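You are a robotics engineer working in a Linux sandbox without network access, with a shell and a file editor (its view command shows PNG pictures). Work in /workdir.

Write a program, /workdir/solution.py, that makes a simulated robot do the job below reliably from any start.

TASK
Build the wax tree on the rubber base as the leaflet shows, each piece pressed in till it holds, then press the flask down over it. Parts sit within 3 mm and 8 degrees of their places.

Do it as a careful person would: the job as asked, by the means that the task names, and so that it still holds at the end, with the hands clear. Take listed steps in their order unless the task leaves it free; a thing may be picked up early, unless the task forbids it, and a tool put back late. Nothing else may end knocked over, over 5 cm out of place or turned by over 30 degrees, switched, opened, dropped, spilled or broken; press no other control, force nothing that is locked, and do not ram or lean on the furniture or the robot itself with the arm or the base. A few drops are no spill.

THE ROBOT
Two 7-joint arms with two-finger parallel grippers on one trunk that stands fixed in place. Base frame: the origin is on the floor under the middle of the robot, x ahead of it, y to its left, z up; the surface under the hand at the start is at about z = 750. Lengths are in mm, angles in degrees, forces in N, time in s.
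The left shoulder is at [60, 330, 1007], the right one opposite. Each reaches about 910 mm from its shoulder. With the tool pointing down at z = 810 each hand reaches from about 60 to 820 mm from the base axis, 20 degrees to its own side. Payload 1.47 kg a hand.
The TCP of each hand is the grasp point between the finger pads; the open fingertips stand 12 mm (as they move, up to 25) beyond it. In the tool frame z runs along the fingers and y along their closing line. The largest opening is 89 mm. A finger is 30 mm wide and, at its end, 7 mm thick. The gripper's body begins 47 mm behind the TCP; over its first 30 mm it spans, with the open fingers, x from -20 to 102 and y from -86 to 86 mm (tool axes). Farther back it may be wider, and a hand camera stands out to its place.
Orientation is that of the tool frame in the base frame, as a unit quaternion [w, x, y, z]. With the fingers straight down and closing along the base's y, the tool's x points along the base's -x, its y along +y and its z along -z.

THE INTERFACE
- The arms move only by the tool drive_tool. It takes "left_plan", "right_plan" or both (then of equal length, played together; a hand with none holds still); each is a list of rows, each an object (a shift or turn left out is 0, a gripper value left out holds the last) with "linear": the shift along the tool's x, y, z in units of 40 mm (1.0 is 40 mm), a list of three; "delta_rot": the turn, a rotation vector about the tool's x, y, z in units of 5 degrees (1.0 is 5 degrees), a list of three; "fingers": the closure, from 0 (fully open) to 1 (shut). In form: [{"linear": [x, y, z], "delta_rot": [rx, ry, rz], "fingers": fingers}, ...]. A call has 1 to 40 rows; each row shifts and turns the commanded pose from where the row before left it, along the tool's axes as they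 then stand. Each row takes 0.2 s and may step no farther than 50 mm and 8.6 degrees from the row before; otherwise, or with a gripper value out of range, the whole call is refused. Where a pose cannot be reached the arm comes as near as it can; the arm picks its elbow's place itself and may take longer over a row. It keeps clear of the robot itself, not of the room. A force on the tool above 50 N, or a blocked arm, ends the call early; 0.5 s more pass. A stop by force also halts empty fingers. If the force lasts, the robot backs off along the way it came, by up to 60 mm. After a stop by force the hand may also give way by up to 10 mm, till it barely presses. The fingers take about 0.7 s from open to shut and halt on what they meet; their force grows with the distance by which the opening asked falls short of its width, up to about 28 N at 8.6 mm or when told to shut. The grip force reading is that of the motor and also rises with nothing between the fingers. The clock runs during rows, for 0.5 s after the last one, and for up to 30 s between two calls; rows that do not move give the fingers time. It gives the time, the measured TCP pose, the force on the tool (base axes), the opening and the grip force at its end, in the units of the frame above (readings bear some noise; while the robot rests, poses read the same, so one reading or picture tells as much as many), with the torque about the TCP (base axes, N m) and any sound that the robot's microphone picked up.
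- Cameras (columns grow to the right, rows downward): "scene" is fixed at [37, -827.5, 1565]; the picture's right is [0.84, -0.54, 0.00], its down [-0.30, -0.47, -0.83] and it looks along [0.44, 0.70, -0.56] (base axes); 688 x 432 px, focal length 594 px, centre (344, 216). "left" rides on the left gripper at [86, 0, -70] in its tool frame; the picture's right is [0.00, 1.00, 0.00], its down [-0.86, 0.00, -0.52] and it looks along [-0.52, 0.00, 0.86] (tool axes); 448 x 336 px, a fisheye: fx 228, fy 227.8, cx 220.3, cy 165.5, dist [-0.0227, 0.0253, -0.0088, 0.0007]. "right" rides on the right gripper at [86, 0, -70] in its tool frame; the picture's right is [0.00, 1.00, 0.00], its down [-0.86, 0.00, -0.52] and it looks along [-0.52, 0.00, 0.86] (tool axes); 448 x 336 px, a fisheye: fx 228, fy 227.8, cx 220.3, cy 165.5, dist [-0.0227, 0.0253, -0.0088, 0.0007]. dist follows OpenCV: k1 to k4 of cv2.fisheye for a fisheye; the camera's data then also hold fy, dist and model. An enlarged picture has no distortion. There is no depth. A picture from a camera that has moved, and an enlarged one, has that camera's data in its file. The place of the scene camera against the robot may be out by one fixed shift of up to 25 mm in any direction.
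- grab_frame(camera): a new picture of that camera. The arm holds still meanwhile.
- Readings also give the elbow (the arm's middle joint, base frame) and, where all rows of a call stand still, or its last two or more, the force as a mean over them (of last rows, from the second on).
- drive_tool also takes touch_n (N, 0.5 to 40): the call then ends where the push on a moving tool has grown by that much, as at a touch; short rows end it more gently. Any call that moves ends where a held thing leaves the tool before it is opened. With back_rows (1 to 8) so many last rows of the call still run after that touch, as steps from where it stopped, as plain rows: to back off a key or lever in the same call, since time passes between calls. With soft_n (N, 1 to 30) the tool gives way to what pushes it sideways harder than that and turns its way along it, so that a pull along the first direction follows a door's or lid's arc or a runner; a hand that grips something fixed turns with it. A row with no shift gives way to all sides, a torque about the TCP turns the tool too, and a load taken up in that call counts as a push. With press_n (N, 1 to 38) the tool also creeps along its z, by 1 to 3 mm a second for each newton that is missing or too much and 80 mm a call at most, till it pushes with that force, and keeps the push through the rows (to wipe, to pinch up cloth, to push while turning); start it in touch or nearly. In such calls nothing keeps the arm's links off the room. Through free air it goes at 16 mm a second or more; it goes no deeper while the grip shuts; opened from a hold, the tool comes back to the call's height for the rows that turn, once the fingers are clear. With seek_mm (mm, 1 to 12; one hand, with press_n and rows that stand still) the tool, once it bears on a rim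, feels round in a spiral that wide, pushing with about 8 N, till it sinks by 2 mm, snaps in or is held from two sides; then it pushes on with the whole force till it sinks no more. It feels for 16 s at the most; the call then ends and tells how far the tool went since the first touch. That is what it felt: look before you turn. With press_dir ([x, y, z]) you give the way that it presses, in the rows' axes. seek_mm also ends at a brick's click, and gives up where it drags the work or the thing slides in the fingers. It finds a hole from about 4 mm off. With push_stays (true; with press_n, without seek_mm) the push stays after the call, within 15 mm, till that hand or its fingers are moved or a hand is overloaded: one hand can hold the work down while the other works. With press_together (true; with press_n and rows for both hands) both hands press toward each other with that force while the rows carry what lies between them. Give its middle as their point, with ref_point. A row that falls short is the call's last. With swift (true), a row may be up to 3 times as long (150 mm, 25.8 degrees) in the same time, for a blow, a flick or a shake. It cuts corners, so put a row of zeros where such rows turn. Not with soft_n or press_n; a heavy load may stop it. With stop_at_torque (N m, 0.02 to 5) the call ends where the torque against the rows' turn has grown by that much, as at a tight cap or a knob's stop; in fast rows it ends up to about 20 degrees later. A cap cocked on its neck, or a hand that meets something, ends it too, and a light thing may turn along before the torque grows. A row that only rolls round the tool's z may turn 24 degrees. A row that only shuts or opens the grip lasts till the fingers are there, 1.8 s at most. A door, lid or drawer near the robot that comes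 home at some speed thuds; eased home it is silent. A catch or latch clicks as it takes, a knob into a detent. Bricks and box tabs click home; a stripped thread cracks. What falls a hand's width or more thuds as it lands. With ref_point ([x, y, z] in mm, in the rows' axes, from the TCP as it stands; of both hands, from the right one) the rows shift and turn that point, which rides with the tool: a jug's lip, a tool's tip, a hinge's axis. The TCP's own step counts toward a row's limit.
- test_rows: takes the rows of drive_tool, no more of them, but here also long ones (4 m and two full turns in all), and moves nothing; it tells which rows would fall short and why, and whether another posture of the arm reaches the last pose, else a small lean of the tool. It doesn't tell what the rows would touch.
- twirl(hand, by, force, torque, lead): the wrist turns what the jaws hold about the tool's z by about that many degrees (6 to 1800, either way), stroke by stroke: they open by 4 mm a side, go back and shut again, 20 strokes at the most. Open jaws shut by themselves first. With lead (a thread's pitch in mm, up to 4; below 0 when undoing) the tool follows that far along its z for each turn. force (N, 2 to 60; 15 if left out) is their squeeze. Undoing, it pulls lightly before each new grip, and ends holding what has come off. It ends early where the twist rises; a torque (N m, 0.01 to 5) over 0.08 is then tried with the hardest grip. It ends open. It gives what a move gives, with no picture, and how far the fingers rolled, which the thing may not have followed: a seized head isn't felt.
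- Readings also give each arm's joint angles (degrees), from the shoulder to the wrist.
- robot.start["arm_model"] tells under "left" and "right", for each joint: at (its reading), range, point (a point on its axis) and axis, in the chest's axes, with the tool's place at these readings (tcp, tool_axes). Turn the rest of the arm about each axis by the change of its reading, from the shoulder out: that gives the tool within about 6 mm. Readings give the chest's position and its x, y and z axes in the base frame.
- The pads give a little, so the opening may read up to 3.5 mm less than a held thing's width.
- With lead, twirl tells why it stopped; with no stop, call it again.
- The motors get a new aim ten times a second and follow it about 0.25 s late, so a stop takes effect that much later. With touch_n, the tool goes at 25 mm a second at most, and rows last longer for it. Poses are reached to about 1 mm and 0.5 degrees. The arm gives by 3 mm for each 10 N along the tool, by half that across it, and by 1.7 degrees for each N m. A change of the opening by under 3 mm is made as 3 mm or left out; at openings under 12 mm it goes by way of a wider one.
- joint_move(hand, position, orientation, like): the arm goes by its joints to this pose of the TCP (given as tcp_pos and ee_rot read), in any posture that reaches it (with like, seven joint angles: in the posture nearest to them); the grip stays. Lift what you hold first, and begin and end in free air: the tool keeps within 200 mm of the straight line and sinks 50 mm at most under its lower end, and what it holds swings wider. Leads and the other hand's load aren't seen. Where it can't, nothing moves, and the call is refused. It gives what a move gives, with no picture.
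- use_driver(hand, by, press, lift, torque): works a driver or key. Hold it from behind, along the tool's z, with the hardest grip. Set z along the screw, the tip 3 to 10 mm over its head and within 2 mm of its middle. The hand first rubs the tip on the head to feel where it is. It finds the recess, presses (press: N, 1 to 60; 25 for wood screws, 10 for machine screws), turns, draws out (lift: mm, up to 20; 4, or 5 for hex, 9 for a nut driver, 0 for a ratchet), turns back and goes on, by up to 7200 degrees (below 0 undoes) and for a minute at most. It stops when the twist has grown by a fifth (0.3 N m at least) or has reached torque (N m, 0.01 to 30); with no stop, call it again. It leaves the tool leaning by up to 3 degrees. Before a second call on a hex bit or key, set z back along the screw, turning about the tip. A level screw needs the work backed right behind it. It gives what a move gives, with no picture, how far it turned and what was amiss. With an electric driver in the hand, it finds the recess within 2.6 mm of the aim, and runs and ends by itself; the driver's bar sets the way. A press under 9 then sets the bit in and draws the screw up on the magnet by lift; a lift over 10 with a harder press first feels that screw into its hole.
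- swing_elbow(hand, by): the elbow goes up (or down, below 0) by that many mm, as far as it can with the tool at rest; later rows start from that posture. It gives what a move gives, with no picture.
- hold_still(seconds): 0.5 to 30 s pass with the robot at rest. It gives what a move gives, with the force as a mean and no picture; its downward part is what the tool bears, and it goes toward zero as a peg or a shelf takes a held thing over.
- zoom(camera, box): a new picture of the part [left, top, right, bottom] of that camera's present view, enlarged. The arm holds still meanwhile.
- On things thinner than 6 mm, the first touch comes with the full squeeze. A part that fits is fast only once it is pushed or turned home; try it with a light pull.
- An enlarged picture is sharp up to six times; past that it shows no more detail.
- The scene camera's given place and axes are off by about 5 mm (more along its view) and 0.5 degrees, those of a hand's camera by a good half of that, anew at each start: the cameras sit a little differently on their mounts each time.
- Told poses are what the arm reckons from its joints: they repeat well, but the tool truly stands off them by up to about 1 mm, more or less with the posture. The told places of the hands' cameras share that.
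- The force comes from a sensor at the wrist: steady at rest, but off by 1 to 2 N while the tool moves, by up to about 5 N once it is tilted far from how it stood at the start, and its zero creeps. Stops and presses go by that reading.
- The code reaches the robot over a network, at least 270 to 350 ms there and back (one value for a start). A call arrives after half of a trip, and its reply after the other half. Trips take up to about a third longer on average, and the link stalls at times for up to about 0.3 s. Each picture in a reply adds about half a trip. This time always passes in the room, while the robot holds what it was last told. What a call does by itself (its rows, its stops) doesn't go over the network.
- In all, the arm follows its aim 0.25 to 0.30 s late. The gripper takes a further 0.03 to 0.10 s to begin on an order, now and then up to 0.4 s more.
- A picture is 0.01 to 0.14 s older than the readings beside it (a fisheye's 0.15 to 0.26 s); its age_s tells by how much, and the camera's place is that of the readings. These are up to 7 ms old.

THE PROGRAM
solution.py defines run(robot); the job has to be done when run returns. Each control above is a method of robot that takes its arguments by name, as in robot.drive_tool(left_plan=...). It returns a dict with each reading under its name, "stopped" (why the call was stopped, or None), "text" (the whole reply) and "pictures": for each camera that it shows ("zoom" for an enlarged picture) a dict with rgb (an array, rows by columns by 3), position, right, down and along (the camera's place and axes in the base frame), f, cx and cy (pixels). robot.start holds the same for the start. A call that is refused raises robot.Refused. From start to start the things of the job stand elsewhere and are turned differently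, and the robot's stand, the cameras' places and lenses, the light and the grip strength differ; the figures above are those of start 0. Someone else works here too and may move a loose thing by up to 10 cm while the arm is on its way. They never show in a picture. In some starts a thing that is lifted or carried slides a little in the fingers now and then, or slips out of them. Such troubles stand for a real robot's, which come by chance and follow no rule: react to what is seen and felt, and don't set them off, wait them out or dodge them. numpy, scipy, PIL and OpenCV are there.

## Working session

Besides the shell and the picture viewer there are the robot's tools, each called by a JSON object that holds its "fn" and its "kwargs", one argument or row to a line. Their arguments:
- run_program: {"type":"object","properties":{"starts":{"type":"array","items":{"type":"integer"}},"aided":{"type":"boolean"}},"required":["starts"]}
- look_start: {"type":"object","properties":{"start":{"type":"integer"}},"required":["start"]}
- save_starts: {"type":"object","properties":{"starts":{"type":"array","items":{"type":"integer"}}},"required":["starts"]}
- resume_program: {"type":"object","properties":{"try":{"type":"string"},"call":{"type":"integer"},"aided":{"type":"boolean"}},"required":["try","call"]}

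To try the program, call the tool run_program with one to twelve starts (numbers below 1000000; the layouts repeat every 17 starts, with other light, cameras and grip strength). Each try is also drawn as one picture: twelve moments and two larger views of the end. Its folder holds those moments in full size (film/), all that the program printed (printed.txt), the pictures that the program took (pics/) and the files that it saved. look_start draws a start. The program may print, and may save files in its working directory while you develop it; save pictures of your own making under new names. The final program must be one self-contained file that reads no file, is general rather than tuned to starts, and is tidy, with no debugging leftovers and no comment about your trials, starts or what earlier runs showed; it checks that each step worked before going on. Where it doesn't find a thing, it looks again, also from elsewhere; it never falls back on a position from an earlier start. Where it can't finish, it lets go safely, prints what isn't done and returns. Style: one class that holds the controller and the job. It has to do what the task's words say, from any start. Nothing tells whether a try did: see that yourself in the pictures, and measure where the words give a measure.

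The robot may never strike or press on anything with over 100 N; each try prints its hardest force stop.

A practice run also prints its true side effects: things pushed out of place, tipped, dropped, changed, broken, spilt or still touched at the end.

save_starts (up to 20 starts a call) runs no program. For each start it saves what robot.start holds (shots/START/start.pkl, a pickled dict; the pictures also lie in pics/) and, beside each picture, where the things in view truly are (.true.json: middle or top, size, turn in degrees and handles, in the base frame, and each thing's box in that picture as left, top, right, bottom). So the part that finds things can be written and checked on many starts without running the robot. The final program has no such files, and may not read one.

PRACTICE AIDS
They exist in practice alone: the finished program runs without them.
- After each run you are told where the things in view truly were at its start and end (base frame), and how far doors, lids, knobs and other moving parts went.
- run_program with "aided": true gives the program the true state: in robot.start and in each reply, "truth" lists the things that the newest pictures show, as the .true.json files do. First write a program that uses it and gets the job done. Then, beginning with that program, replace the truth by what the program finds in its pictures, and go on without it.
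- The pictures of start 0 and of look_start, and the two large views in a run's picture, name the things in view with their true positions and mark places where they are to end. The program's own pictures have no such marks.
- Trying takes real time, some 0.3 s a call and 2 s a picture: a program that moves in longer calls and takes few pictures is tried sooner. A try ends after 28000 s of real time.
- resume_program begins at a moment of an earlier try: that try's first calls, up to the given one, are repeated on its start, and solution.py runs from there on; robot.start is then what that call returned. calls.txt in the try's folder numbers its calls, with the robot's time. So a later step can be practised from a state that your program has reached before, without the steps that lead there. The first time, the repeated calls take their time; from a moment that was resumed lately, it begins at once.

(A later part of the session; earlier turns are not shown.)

```bash
cd /workdir && cat dev/harness.py dev/flask.py dev/p9.py; cat res.sh lg.sh bad.sh sh.sh ed.py mk.sh
```

```text
import time, pickle, traceback, sys
np.set_printoptions(precision=1, suppress=True, linewidth=170)
LOG = open('log.txt', 'w'); LOG2 = open('log2.txt', 'w')
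STATE = Record(t=0, n=0, truth=[], pics=0, save=True, calls=0, depth=0)
def say(*a):
    print('[%d %.0f]' % (STATE.calls, STATE.t) + ' ' * STATE.depth, *a, file=LOG); LOG.flush()
def overlay_save(view, placed, tag, back=0):
    k = 2
    im = cv2.resize(view.rgb[:, :, ::-1].copy(), None, fx=k, fy=k, interpolation=cv2.INTER_CUBIC)
    for o in (outlines(view, placed) if placed else []):
        if len(o[0]):
            for u, v in project(view, o[0])[0]: cv2.circle(im, (int((u + .5) * k), int((v + .5) * k)), 1, (255, 255, 0), -1)
    cv2.putText(im, tag, (130, 28), 0, .9, (0, 255, 255), 2)
    cv2.imwrite('o%04d.jpg' % (STATE.calls + back), im, [1, 85])
def watch(robot):
    for name in ('drive_tool', 'joint_move', 'zoom', 'grab_frame', 'hold_still', 'swing_elbow'):
        def wrap(f, name=name):
            def g(**k):
                try: r = f(**k)
                except robot.Refused as e:
                    say('!! REFUSED', name, str(e)[:300]); raise
                STATE.calls += 1; STATE.splits = 0; STATE.t = r.get('time_s', STATE.t); STATE.last = r
                print(STATE.calls, name, *['%s %s o%s F%s M%s' % (h[0], r[h + '_tcp_pos'], r[h + '_opening'], r[h + '_contact_force'], r[h + '_moment']) for h in ('left', 'right') if h + '_tcp_pos' in r and (h + '_plan' in k or k.get('hand') == h)], k.get('press_n', ''), file=LOG2, flush=True)
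                if r.get('truth'): STATE.truth = r['truth']
                if r.get('stopped'):
                    s = r['stopped']; say(*(('touch', s[11:17]) if 'as much as was asked' in s else ('!! stopped', name, s[:160])))
                if k.get('seek_mm'): say('SEEK', r['text'][:r['text'].find('time_s')][-300:].replace('\n', ' '))
                for line in r.get('text', '').split('\n'):
                    if 'sound' in line.lower() or 'heard' in line.lower(): say(line[:200], k.get('press_n', ''), [(x, r[x]) for x in r if 'hear' in x or 'sound' in x])
                return r
            return g
        setattr(robot, name, wrap(getattr(robot, name)))
def describe(t):
    return '%s %s tilt %.0f s%.2f m%.2f' % (t.kind, middle(t), angle_between(t.pose[:3, 2], Z), t.score, t.match)
_fit = fit
def fit(bodies, views, reaches=(3, 2, 1.2, 0.7, 0.5)):
    who = sys._getframe(1).f_code.co_name
    if who == 'fit_tree': who = sys._getframe(2).f_code.co_name
    before = [b.pose for b in bodies]
    _fit(bodies, views, reaches)
    if who == 'note_grip': LOG2.write('guess m%.2f s%.0f %s' % (bodies[0].match, bodies[0].support, (difference(before[0], bodies[0].pose).reshape(2, 3) @ bodies[0].axes).ravel()) + '\n')
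    elif who not in ('recognise', 'calibrate', 'search_tree', 'find_base') and any(b.doubt.any() for b in bodies):
        if STATE.save:
            for k, v in enumerate(views): overlay_save(v, [(s, b.pose @ p) for b in bodies for s, p in b.parts], who, k + 1 - len(views))
        say('fit', who, *['| m%.2f n%d s%.0f %s' % (b.match, b.count, b.support, ' '.join('%.1f' % x for x in (difference(p, b.pose).reshape(2, 3) @ b.axes).ravel())) for b, p in zip(bodies, before) if b.doubt.any()])
def trace(b, *names):
    for name in names:
        def wrap(f, name=name):
            def g(*a, **k):
                t = time.time(); STATE.depth += 1; r = f(*a, **k); STATE.depth -= 1
                h = [x for x in a if any(x is y for y in b.hands)] or [x.hand for x in a if hasattr(x, 'hand')]
                extra = '%s %s o%.1f F%s' % (h[0].name[0], h[0].pose[:3, 3], h[0].opening, h[0].force) if h else ''
                if h and h[0].load and b.tree and name in ('lower', 'push', 'sits'):
                    extra += ' tip%s' % (inverse(b.tree.pose) @ h[0].pose @ h[0].load.grip)[:3, 3]
                if name == 'watch': w = b.other(a[0]); extra = '%s eye %s' % (w.station, (w.pose @ CAMERA)[:3, 3] - (a[1] @ a[0].load.grip)[:3, 3])
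                if name == 'survey': extra = 'missing %d wall %.0f front %.0f' % (len(b.wanted()) - len(b.things), b.wall, b.front)
                if name == 'locate' and r: extra = describe(r)
                if name == 'push': extra += ' %d N' % a[1]
                if name == 'route':
                    extra = a[0].kind + ('' if r is None else ' drag %s %s' % (r.hand.name, r.way) if r.aim == 'drag' else ' %s %s %s %s room %.1f %.1f ease %.0f z%s take%s put%s' % (r.aim, r.seat, r.choose.__name__, r.hand.name, r.room, r.there, r.comfort, (r.goal @ inverse(a[0].pose) @ r.grasp.tool)[:3, 2], np.int32(r.taking), np.int32(r.putting)))
                say(name, '!! False' if r is not None and not isinstance(r, Record) and not r and name not in ('lower', 'twist') else r if isinstance(r, (bool, np.bool_, str, type(None))) else '', extra, '(%.0fs)' % (time.time() - t))
                return r
            return g
        setattr(b, name, wrap(getattr(b, name)))
def checkpoints(b):
    def wrap(f):
        def g(*a):
            if len(b.snags) >= globals().get('MOST_SNAGS', 9): raise RuntimeError('snags')
            pickle.dump({k: v for k, v in vars(b).items() if k != 'robot' and not callable(v)}, open('state_%d.pkl' % STATE.calls, 'wb'))
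            say('=== part', len(b.tree.parts) if b.tree else 0, a[0]); return f(*a)
        return g
    b.locate = wrap(b.locate)
def grips(b):
    def wrap(f):
        def g(hand, held, views):
            before = hand.load.grip; r = f(hand, held, views); d = difference(before, hand.load.grip)
            if held.match < 0.5 or not r or np.abs(d / [2, 2, 2, 6, 6, 6]).max() > 1: say('GRIP', r if r else '!! lost', 'm%.2f' % held.match, d)
            return r
        return g
    b.note_grip = wrap(b.note_grip)
TRACED = 'route locate survey pick lift twist insert press lower set_down move search_tree recover push sits watch drag press_flask'.split()
def run(robot):
    watch(robot)
    try:
        if 'RESUME' in globals():
            b = object.__new__(WaxTreeBuilder); vars(b).update(pickle.loads(RESUME[1])); b.robot = robot; STATE.calls = RESUME[0]
        else: b = WaxTreeBuilder(robot)
        trace(b, *[n for n in TRACED if hasattr(b, n)]); checkpoints(b); grips(b)
        if 'experiment' in globals(): experiment(b)
        else: b.build()
        h = b.hands[0]; c = apply(b.tree.pose, 90 * Z)
        if b.overlook(h, c, aside=130): b.look(h, c, 300)
    except Exception:
        say('!! ERROR', 'snags' if 'Error: snags' in traceback.format_exc() else traceback.format_exc()[-700:])
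    say('END')

BUILD_ORDER[1], BUILD_ORDER[-1] = BUILD_ORDER[-1], BUILD_ORDER[1]; SEATS[1] = SEATS[-1]
MOST_SNAGS = 3
def experiment(b):
    b.add_part(); say('flask', b.add_part())
    for h in b.hands: b.park(h)

def experiment(b):
    L, R = b.hands; b.read(b.robot.hold_still(seconds=0.5)); home = L.pose.copy(); b.snapped = False
    T = b.tree.pose; foot = b.tree.pose @ b.seat(9); tip = apply(foot, 5 * Z)
    def measure(name):
        vs = [b.look(h, tip + 10 * Z, 90) for h in (L, R)]; vs[1].doubt = 2
        low = body(b.tree.parts[:1], T, (2, 2, .3, .1, .1, .1))
        yel = body([(b.tree.parts[8][0], np.eye(4))], T @ b.tree.parts[8][1], (3, 3, 1, 4, 4, 4), T[:3, :3])
        red = body([(b.tree.parts[2][0], np.eye(4))], T @ b.tree.parts[2][1], (3, 3, 1, 4, 4, 4), T[:3, :3])
        ring = body([(sunk(SHAPES['signet'], 8), np.eye(4))], T @ b.seat(9) @ shift(1 * Z), (3, 3, 2, 6, 6, 3), T[:3, :3])
        _fit([low, red, body(b.tree.parts[3:8], T, (3, 3, 1, 3, 3, 3)), yel, ring], vs, (5, 3, 3, 2, 1.2, .7, .5))
        rel = inverse(yel.pose) @ ring.pose
        say(name, (difference(home, L.pose).reshape(2, 3) @ T[:3, :3]).ravel(), L.force @ T[:3, :3], 'yellow', (yel.pose[:3, 2] @ T[:3, :3])[:2] * 57.3, 'ring', (ring.pose[:3, 2] @ T[:3, :3])[:2] * 57.3, rel[:3, 3], angle_between(rel[:3, 2], Z).round(1), ring.match.round(2))
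    def push(f, a, c):
        b.drive(L, rows_through([foot @ turn(Y, x) @ inverse(foot) @ home for x in (a, c)], 1) + [{}] * 8, press_n=f, press_dir=(-L.pose[2, :3]).tolist(), push_stays=True)
        measure('%d N lean %d' % (f, c))
    push(15, 0, 0); push(10, 0, 0)
    b.glide(L, shift(-1.2 * Z) @ home, step=1); measure('off')
    b.set_opening(L, 16); measure('open')
    b.set_opening(L, 0); measure('shut')
    rows = rows_through([L.pose, shift(4 * Z) @ home], 1); say(rows[0], len(rows)); say(b.drive(L, rows + [{}])['text'][:900]); measure('lift'); say(b.drive(L, [{}] * 3)['text'][:300]); say(b.drive(L, rows)['text'][:300]); raise RuntimeError('snags')
    b.glide(L, home, step=1); measure('back')
    push(6, 0, -3); push(12, -3, -3); push(12, -3, -1); push(12, -1, 1); push(12, 1, 3); push(12, 3, 5)
    raise RuntimeError('snags')
#!/bin/bash
# ./res.sh RUN CALL [dev file] -> solution.py that resumes from that checkpoint
cd /workdir; ./mk.sh dev/harness.py $3
python3 - <<P >> solution.py
import base64,zlib
print("import base64,zlib\nRESUME=($2,zlib.decompress(base64.b64decode(%r)))"%base64.b64encode(zlib.compress(open('runs/$1/state_$2.pkl','rb').read())))
P
#!/bin/bash
# ./lg.sh RUN -> compact log
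grep -v "fit \|touch row\|lower \|lift True\|pick True\|insert True\|=== \|heard: snap\|twist True\|press True" /workdir/runs/$1/log.txt | cut -c1-${2:-190}
#!/bin/bash
# ./bad.sh RUN [context] -> only the trouble lines
grep -B${2:-0} "!!\|survey\|route None" /workdir/runs/$1/log.txt | grep -v "^--" | cut -c1-${3:-170}
#!/bin/bash
# ./sh.sh RUN cols width call... -> v/m.jpg
cd /workdir; r=$1; c=$2; w=$3; shift 3; f=""; for n in "$@"; do f="$f $(printf runs/$r/o%04d.jpg $n)"; done; python3 mont.py v/m.jpg $c $w $f
def sub(path, old, new, count=1):
    path='/workdir/src/'+path+'.py' if '/' not in path else '/workdir/'+path
    s=open(path).read(); assert old in s, (path, old); open(path,'w').write(s.replace(old,new,count))
def span(path, first, nxt, new):
    path='/workdir/src/'+path+'.py' if '/' not in path else '/workdir/'+path
    s=open(path).read(); a=s.index(first); b=s.index(nxt,a+1) if nxt else len(s); open(path,'w').write(s[:a]+new+s[b:])
#!/bin/bash
# ./mk.sh [dev file]  -> solution.py
cd /workdir; cat src/*.py "$@" > solution.py
```

```bash
cd /workdir && cp -r src bak/src_036; for s in 24 25 26 27; do echo "== $s"; ./bad.sh 029_start$s 0 150 | head -32; done
```

```text
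== 24
[38 54] survey None missing 0 wall 634 front 629 (80s)
[87 172]   !! REFUSED joint_move it found no way there; nothing moved
[88 174]   !! REFUSED joint_move it found no way there; nothing moved
[144 272]   !! stopped drive_tool stopped in row 7 (left hand): the held thing left the tool; the commanded pose is now the measured one
[144 272]  insert !! False l [ 611.4  429.8 1011.6] o0.0 F[ 0.2  0.  -0.2] (1s)
[144 272]  lift !! False l [ 611.4  429.8 1011.6] o0.0 F[ 0.2  0.  -0.2] (0s)
[144 272] move !! False l [ 611.4  429.8 1011.6] o0.0 F[ 0.2  0.  -0.2] (8s)
[453 846]  drag !! False l [ 530.1 -100.5  811.8] o0.0 F[-0.5  0.  -1. ] (9s)
[453 846] move !! False l [ 530.1 -100.5  811.8] o0.0 F[-0.5  0.  -1. ] (9s)
[496 937]   !! REFUSED joint_move it found no way there; nothing moved
[640 1226]   GRIP !! lost m0.35 [0. 0. 0. 0. 0. 0.]
[640 1226]  insert !! False l [604.5 149.9 893.7] o9.2 F[-0.1  0.1 -0.3] (9s)
[640 1226]  lift !! False l [604.5 149.9 893.7] o9.2 F[-0.1  0.1 -0.3] (0s)
[640 1226] move !! False l [604.5 149.9 893.7] o9.2 F[-0.1  0.1 -0.3] (22s)
[934 1795]   !! REFUSED joint_move it found no way there; nothing moved
[935 1798]   !! REFUSED joint_move it found no way there; nothing moved
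[936 1800]   !! REFUSED joint_move it found no way there; nothing moved
[937 1801]   !! REFUSED joint_move it found no way there; nothing moved
[937 1801]  pick !! False l [ 362.4  -18.3 1024.1] o16.1 F[ 0.3 -0.2  0.2] (7s)
[937 1801] move !! False l [ 362.4  -18.3 1024.1] o16.1 F[ 0.3 -0.2  0.2] (7s)
[945 1822]   !! REFUSED joint_move it found no way there; nothing moved
[946 1825]   !! REFUSED joint_move it found no way there; nothing moved
[947 1827]   !! REFUSED joint_move it found no way there; nothing moved
[948 1829]   !! REFUSED joint_move it found no way there; nothing moved
[948 1829]  pick !! False l [ 365.4  -16.7 1032.9] o16.1 F[0.4 0.  0. ] (5s)
[948 1829] move !! False l [ 365.4  -16.7 1032.9] o16.1 F[0.4 0.  0. ] (5s)
[960 1855]   !! REFUSED joint_move it found no way there; nothing moved
[961 1858]   !! REFUSED joint_move it found no way there; nothing moved
[962 1860]   !! REFUSED joint_move it found no way there; nothing moved
[963 1862]   !! REFUSED joint_move it found no way there; nothing moved
[963 1862]  pick !! False l [ 358.1  -17.2 1033.4] o16.1 F[ 0.3 -0.1  0.7] (7s)
[963 1862] move !! False l [ 358.1  -17.2 1033.4] o16.1 F[ 0.3 -0.1  0.7] (7s)
== 25
[38 53] survey None missing 0 wall 538 front 731 (77s)
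[144 259]  !! REFUSED joint_move it found no way there; nothing moved
[459 861]   sits !! False l [702.1  96.5 900.7] o9.2 F[-0.5  0.1  0.4] tip[26.4  2.5 98. ] (0s)
[459 861]  insert !! False l [702.1  96.5 900.7] o9.2 F[-0.5  0.1  0.4] (24s)
[481 907]   sits !! False l [701.4  97.5 900.7] o9.2 F[-0.1  0.3  1.1] tip[25.7  2.2 98.4] (0s)
[481 907]  insert !! False l [701.4  97.5 900.7] o9.2 F[-0.1  0.3  1.1] (26s)
[695 1322]   sits !! False r [629.9 112.4 869.8] o20.0 F[-2.3 -0.6  1. ] tip[-22.   15.6 100.9] (0s)
[695 1322]  insert !! False r [629.9 112.4 869.8] o20.0 F[-2.3 -0.6  1. ] (34s)
[864 1637]   !! REFUSED joint_move it found no way there; nothing moved
[865 1641]   !! REFUSED joint_move it found no way there; nothing moved
[866 1643]   !! REFUSED joint_move it found no way there; nothing moved
[867 1644]   !! REFUSED joint_move it found no way there; nothing moved
[867 1644]  pick !! False l [ 511.9  -82.  1043.6] o15.9 F[-1.4 -0.4 -0.8] (5s)
[867 1644] move !! False l [ 511.9  -82.  1043.6] o15.9 F[-1.4 -0.4 -0.8] (5s)
[875 1663]   !! REFUSED joint_move it found no way there; nothing moved
[876 1666]   !! REFUSED joint_move it found no way there; nothing moved
[877 1668]   !! REFUSED joint_move it found no way there; nothing moved
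[878 1670]   !! REFUSED joint_move it found no way there; nothing moved
[878 1670]  pick !! False l [ 511.6  -83.9 1043.6] o15.9 F[-2.1 -0.5 -0.4] (5s)
[878 1670] move !! False l [ 511.6  -83.9 1043.6] o15.9 F[-2.1 -0.5 -0.4] (5s)
[886 1690]   !! REFUSED joint_move it found no way there; nothing moved
[887 1693]   !! REFUSED joint_move it found no way there; nothing moved
[888 1695]   !! REFUSED joint_move it found no way there; nothing moved
[889 1697]   !! REFUSED joint_move it found no way there; nothing moved
[889 1697]  pick !! False l [ 508.8  -73.2 1053. ] o15.9 F[-1.6 -0.9 -0.5] (5s)
[889 1697] move !! False l [ 508.8  -73.2 1053. ] o15.9 F[-1.6 -0.9 -0.5] (5s)
[897 1716]   !! REFUSED joint_move it found no way there; nothing moved
[898 1719]   !! REFUSED joint_move it found no way there; nothing moved
[899 1721]   !! REFUSED joint_move it found no way there; nothing moved
[900 1723]   !! REFUSED joint_move it found no way there; nothing moved
[900 1723]  pick !! False l [ 508.9  -74.7 1052.3] o15.9 F[-1.4 -0.2 -0.6] (5s)
[900 1723] move !! False l [ 508.9  -74.7 1052.3] o15.9 F[-1.4 -0.2 -0.6] (5s)
== 26
[38 56] survey None missing 0 wall 588 front 716 (85s)
[692 1336]   !! REFUSED joint_move it found no way there; nothing moved
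[693 1338]   !! stopped joint_move stopped (right hand): the held thing left the tool; the commanded pose is now the measured one
[693 1338]  insert !! False r [ 582.4 -132.4  980.3] o0.0 F[-1.3  0.9  0.4] (3s)
[693 1338]  lift !! False r [ 582.4 -132.4  980.3] o0.0 F[-1.3  0.9  0.4] (0s)
[693 1338] move !! False r [ 582.4 -132.4  980.3] o0.0 F[-1.3  0.9  0.4] (15s)
[706 1363]  pick !! False l [589.8 -63.5 818.9] o27.6 F[-0.5  0.  -0.5] (6s)
[706 1363] move !! False l [589.8 -63.5 818.9] o27.6 F[-0.5  0.  -0.5] (6s)
[716 1382]  pick !! False l [594.4 -60.9 819.5] o27.6 F[-0.3 -0.1 -0.4] (4s)
[716 1382] move !! False l [594.4 -60.9 819.5] o27.6 F[-0.3 -0.1 -0.4] (4s)
[726 1401]  pick !! False l [591.  -60.2 820.1] o27.2 F[-0.4 -0.3 -0.4] (4s)
[726 1401] move !! False l [591.  -60.2 820.1] o27.2 F[-0.4 -0.3 -0.4] (4s)
[736 1422]  pick !! False l [591.2 -58.7 818.7] o27.6 F[-0.5 -0.2 -0.4] (4s)
[736 1422] move !! False l [591.2 -58.7 818.7] o27.6 F[-0.5 -0.2 -0.4] (4s)
[746 1445]  pick !! False l [590.5 -57.2 820.2] o27.2 F[-0.6  0.  -0.2] (4s)
[746 1445] move !! False l [590.5 -57.2 820.2] o27.2 F[-0.6  0.  -0.2] (4s)
[756 1469]  pick !! False l [588.8 -63.9 820. ] o27.6 F[-0.8 -0.3 -0.2] (5s)
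[756 1469] move !! False l [588.8 -63.9 820. ] o27.6 F[-0.8 -0.3 -0.2] (5s)
[766 1490]  pick !! False l [594.5 -56.  820.3] o27.6 F[-0.9 -0.2 -0.1] (4s)
[766 1490] move !! False l [594.5 -56.  820.3] o27.6 F[-0.9 -0.2 -0.1] (4s)
[776 1510]  pick !! False l [589.7 -60.1 819.4] o27.6 F[-0.9 -0.1 -0.5] (4s)
[776 1510] move !! False l [589.7 -60.1 819.4] o27.6 F[-0.9 -0.1 -0.5] (4s)
[776 1510] !! ERROR snags
== 27
[38 56] survey None missing 0 wall 536 front 851 (81s)
[153 289]   sits !! False l [714.9  80.3 840.8] o12.9 F[-0.1 -0.1 -0.4] tip[ 0.3 -0.4 45.5] (0s)
[153 289]  insert !! False l [714.9  80.3 840.8] o12.9 F[-0.1 -0.1 -0.4] (20s)
[343 659]   sits !! False l [691.5 101.1 842.5] o5.9 F[-0.2 -0.3 -0.3] tip[-21.9  15.9  49.7] (0s)
[343 659]  insert !! False l [691.5 101.1 842.5] o5.9 F[-0.2 -0.3 -0.3] (28s)
[365 702]   sits !! False l [691.7 100.8 842.5] o5.9 F[-0.6  0.  -0.2] tip[-21.9  15.7  49.8] (0s)
[365 702]  insert !! False l [691.7 100.8 842.5] o5.9 F[-0.6  0.  -0.2] (25s)
[570 1102]  press !! False l [749.8  94.1 887.4] o9.2 F[ 1.6  1.5 34. ] (7s)
[573 1106] move !! False l [740.6 101.6 881.8] o13.7 F[-0.2 -0.2 -0.4] (56s)
[589 1141]    !! stopped drive_tool stopped in row 10 (left hand): the arm was blocked (hand on something outside); the commanded pose is now the meas
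[589 1141]   push !! False l [751.2  97.  872.3] o8.9 F[-2.6 -0.5  5.1] tip[37.1 -3.  70.6] 34 N (3s)
[589 1141]  press !! False l [751.2  97.  872.3] o8.9 F[-2.6 -0.5  5.1] (7s)
[592 1146] move !! False l [748.  106.1 898.1] o14.1 F[-0.4 -0.3 -0.2] (21s)
[659 1281]  insert !! False l [747.4  94.1 929.5] o9.2 F[-0.6 -0.1  0.8] (7s)
[669 1309]  insert !! False l [747.4  92.7 927.6] o9.2 F[-0.1  0.  -0.2] (23s)
[677 1324]   !! stopped drive_tool stopped in row 1 (left hand): the held thing left the tool; the commanded pose is now the measured one
[677 1324]  insert !! False l [ 649.7  118.8 1006.1] o0.0 F[-0.2 -0.3 -0.4] (4s)
[677 1324]  lift !! False l [ 649.7  118.8 1006.1] o0.0 F[-0.2 -0.3 -0.4] (0s)
[677 1324] move !! False l [ 649.7  118.8 1006.1] o0.0 F[-0.2 -0.3 -0.4] (51s)
[709 1386]  insert !! False l [743.2 109.9 895. ] o20.0 F[-0.4  0.   1.2] (18s)
[723 1415]  insert !! False l [743.2 109.5 894.8] o20.0 F[-0.7 -0.4  1.3] (14s)
[737 1444]  insert !! False l [743.8 109.1 895. ] o20.0 F[-0.2  0.   1.6] (13s)
[751 1473]  insert !! False l [745.  107.4 894.8] o20.0 F[-0.3 -0.1  1.1] (14s)
[753 1476] move !! False l [746.  107.5 919.4] o20.0 F[ 0.  -0.4 -0.4] (89s)
[792 1558]  insert !! False l [746.6 107.6 895.2] o20.0 F[-0.8 -0.1  1.6] (15s)
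[806 1587]  insert !! False l [747.7 107.4 895.5] o20.0 F[-0.4  0.   1.1] (14s)
[820 1617]  insert !! False l [746.9 106.2 893.8] o20.0 F[-0.3  0.1 -0.1] (13s)
[834 1647]  insert !! False l [749.3 104.2 895.7] o20.0 F[-0.3 -0.1  1.8] (13s)
[836 1649] move !! False l [750.4 104.2 920.2] o20.0 F[-0.3 -0.3 -0.3] (81s)
[856 1702]  pick !! False l [550.  138.8 820.2] o27.8 F[-0.4 -0.4 -0.1] (5s)
[856 1702] move !! False l [550.  138.8 820.2] o27.8 F[-0.4 -0.4 -0.1] (5s)
[866 1730]  pick !! False l [503.3 215.6 820.3] o27.8 F[-0.4 -0.5  0.1] (6s)
```

```bash
cd /workdir && awk -F'[][ ]' '$2>=322 && $2<=395' runs/029_start27/log.txt | cut -c1-200; awk '$1>=336 && $1<=344' runs/029_start27/log2.txt | cut -c1-150
```

```text
[322 621]   fit sight_thing | m0.79 n190 s132 -0.1 0.3 -0.4 0.9 -0.6 0.5
[324 625]  pick True l [708.  -55.7 798. ] o5.9 F[-0.3  0.   0. ] (6s)
[325 628]  lift True l [708.  -55.7 822.6] o5.9 F[-0.3 -0.1 -0.2] (2s)
[328 632]   fit tree_stays | m0.83 n550 s406 0.6 -0.7 0.1 -0.0 0.0 0.1
[331 646]   watch None watching eye [-277.8  -75.5  120. ] (5s)
[333 646]   fit sight_up | m0.81 n1352 s1012 -0.4 -0.0 -0.0 -0.1 0.1 0.8 | m0.72 n80 s47 -0.9 0.0 0.8 -0.0 -1.1 0.0
[336 650]   fit sight_up | m0.76 n1330 s858 0.0 0.2 0.1 -0.2 0.0 -0.0 | m0.68 n105 s70 1.1 -0.0 -1.1 0.0 0.0 0.0
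[339 653]   fit sight_up | m0.71 n1240 s730 0.0 0.0 0.3 -0.2 0.1 -0.1 | m0.67 n120 s80 -0.0 -0.0 -0.0 0.0 0.1 0.0
[341 659]    touch row 13
[341 659]   lower True l [691.  101.1 841.8] o5.9 F[-0.2 -0.3 -0.3] tip[-22.2  16.1  48.9] (2s)
[343 659]   fit sight_up | m0.72 n1194 s717 0.3 -0.1 0.2 -0.2 0.0 0.1 | m0.68 n95 s65 0.1 -0.0 -0.1 0.0 0.1 -0.0
[343 659]   sits !! False l [691.5 101.1 842.5] o5.9 F[-0.2 -0.3 -0.3] tip[-21.9  15.9  49.7] (0s)
[343 659]  insert !! False l [691.5 101.1 842.5] o5.9 F[-0.2 -0.3 -0.3] (28s)
[344 664]  lift True l [690.8 101.9 867.2] o5.9 F[-0.2 -0.3 -0.4] (2s)
[350 674]   fit tree_stays | m0.77 n557 s362 -0.2 0.4 0.1 0.0 0.0 -1.2
[353 689]   watch None watching eye [-277.6  -75.2  120.7] (4s)
[355 689]   fit sight_up | m0.81 n1318 s980 -0.1 -0.2 0.1 -0.1 0.1 1.3 | m0.69 n83 s47 -1.4 0.0 1.4 -0.0 0.7 0.0
[358 692]   fit sight_up | m0.76 n1337 s864 0.3 -0.2 0.1 -0.2 0.1 -0.1 | m0.67 n101 s70 1.2 -0.0 -1.4 0.0 -0.4 0.0
[361 695]   fit sight_up | m0.71 n1241 s738 -0.3 -0.2 0.2 -0.2 0.1 0.0 | m0.66 n121 s79 0.1 -0.0 0.2 0.0 -0.3 0.0
[363 702]    touch row 12
[363 702]   lower True l [691.3 100.7 842.2] o5.9 F[-0.6  0.  -0.2] tip[-21.8  15.9  49.4] (2s)
[365 702]   fit sight_up | m0.71 n1200 s692 0.4 0.3 0.3 -0.2 0.1 -0.1 | m0.68 n98 s66 0.1 -0.0 -0.2 0.0 -0.2 0.0
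[365 702]   sits !! False l [691.7 100.8 842.5] o5.9 F[-0.6  0.  -0.2] tip[-21.9  15.7  49.8] (0s)
[365 702]  insert !! False l [691.7 100.8 842.5] o5.9 F[-0.6  0.  -0.2] (25s)
[366 706]  lift True l [691.8 100.9 867.9] o5.9 F[-0.3 -0.2 -0.4] (2s)
[372 716]   fit tree_stays | m0.81 n540 s384 -0.2 -0.1 0.0 -0.0 0.0 0.9
[375 731]   watch None watching eye [-278.   -74.8  119.5] (6s)
[377 731]   fit sight_up | m0.77 n1322 s956 -0.3 -0.0 -0.0 -0.1 0.1 -0.4 | m0.71 n75 s42 -1.3 0.0 1.4 -0.0 0.2 0.0
[380 734]   fit sight_up | m0.76 n1347 s864 0.4 -0.1 0.1 -0.2 0.0 -0.3 | m0.67 n105 s69 1.3 -0.0 -1.3 0.0 -0.1 0.0
[383 737]   fit sight_up | m0.72 n1263 s741 -0.1 0.1 0.3 -0.2 0.1 -0.2 | m0.66 n121 s79 -0.1 -0.0 0.0 0.0 0.3 0.0
[385 745]   lower False l [691.  100.4 837.8] o5.9 F[-1.6  0.7  3.2] tip[-22.8  15.6  44.8] (3s)
[387 745]   fit sight_up | m0.65 n1166 s629 -0.1 -0.0 -0.0 -0.2 -0.0 0.6 | m0.67 n95 s54 -0.1 -0.0 0.2 0.0 -0.3 -0.0
[387 745]   sits True l [691.5 100.4 837.8] o5.9 F[-1.6  0.7  3.2] tip[-22.   15.7  45. ] (0s)
[387 745]  insert True l [691.5 100.4 837.8] o5.9 F[-1.6  0.7  3.2] (29s)
[388 749]    heard: snap 16 [('heard', 'snap')]
[388 749]   push True l [691.6 100.6 836. ] o5.9 F[-8.7  3.1 15.4] tip[-21.8  15.7  43.2] 16 N (3s)
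[388 749]  press True l [691.6 100.6 836. ] o5.9 F[-8.7  3.1 15.4] (3s)
[391 753]  fit sight_thing | m0.81 n787 s568 0.5 -0.3 -0.1 -0.0 0.1 0.0 | m0.88 n145 s118 -0.5 -0.7 0.1 0.5 2.0 0.3
[391 753] move True l [686.6 114.4 850.5] o12.9 F[-0.2  0.1  0. ] (109s)
[391 753] === part 7 band
336 zoom 
337 drive_tool l [691.1, 101.0, 847.3] o5.9 F[-0.3, -0.1, -0.1] M[-0.01, -0.05, 0.01] 
338 zoom 
339 zoom 
340 drive_tool l [691.4, 101.9, 847.4] o5.9 F[-0.2, -0.4, -0.1] M[0.02, -0.03, 0.01] 
341 drive_tool l [691.0, 101.1, 841.8] o5.9 F[-0.2, -0.3, -0.3] M[0.01, -0.04, 0.01] 
342 zoom 
343 zoom 
344 drive_tool l [690.8, 101.9, 867.2] o5.9 F[-0.2, -0.3, -0.4] M[-0.01, -0.04, 0.0] 
```

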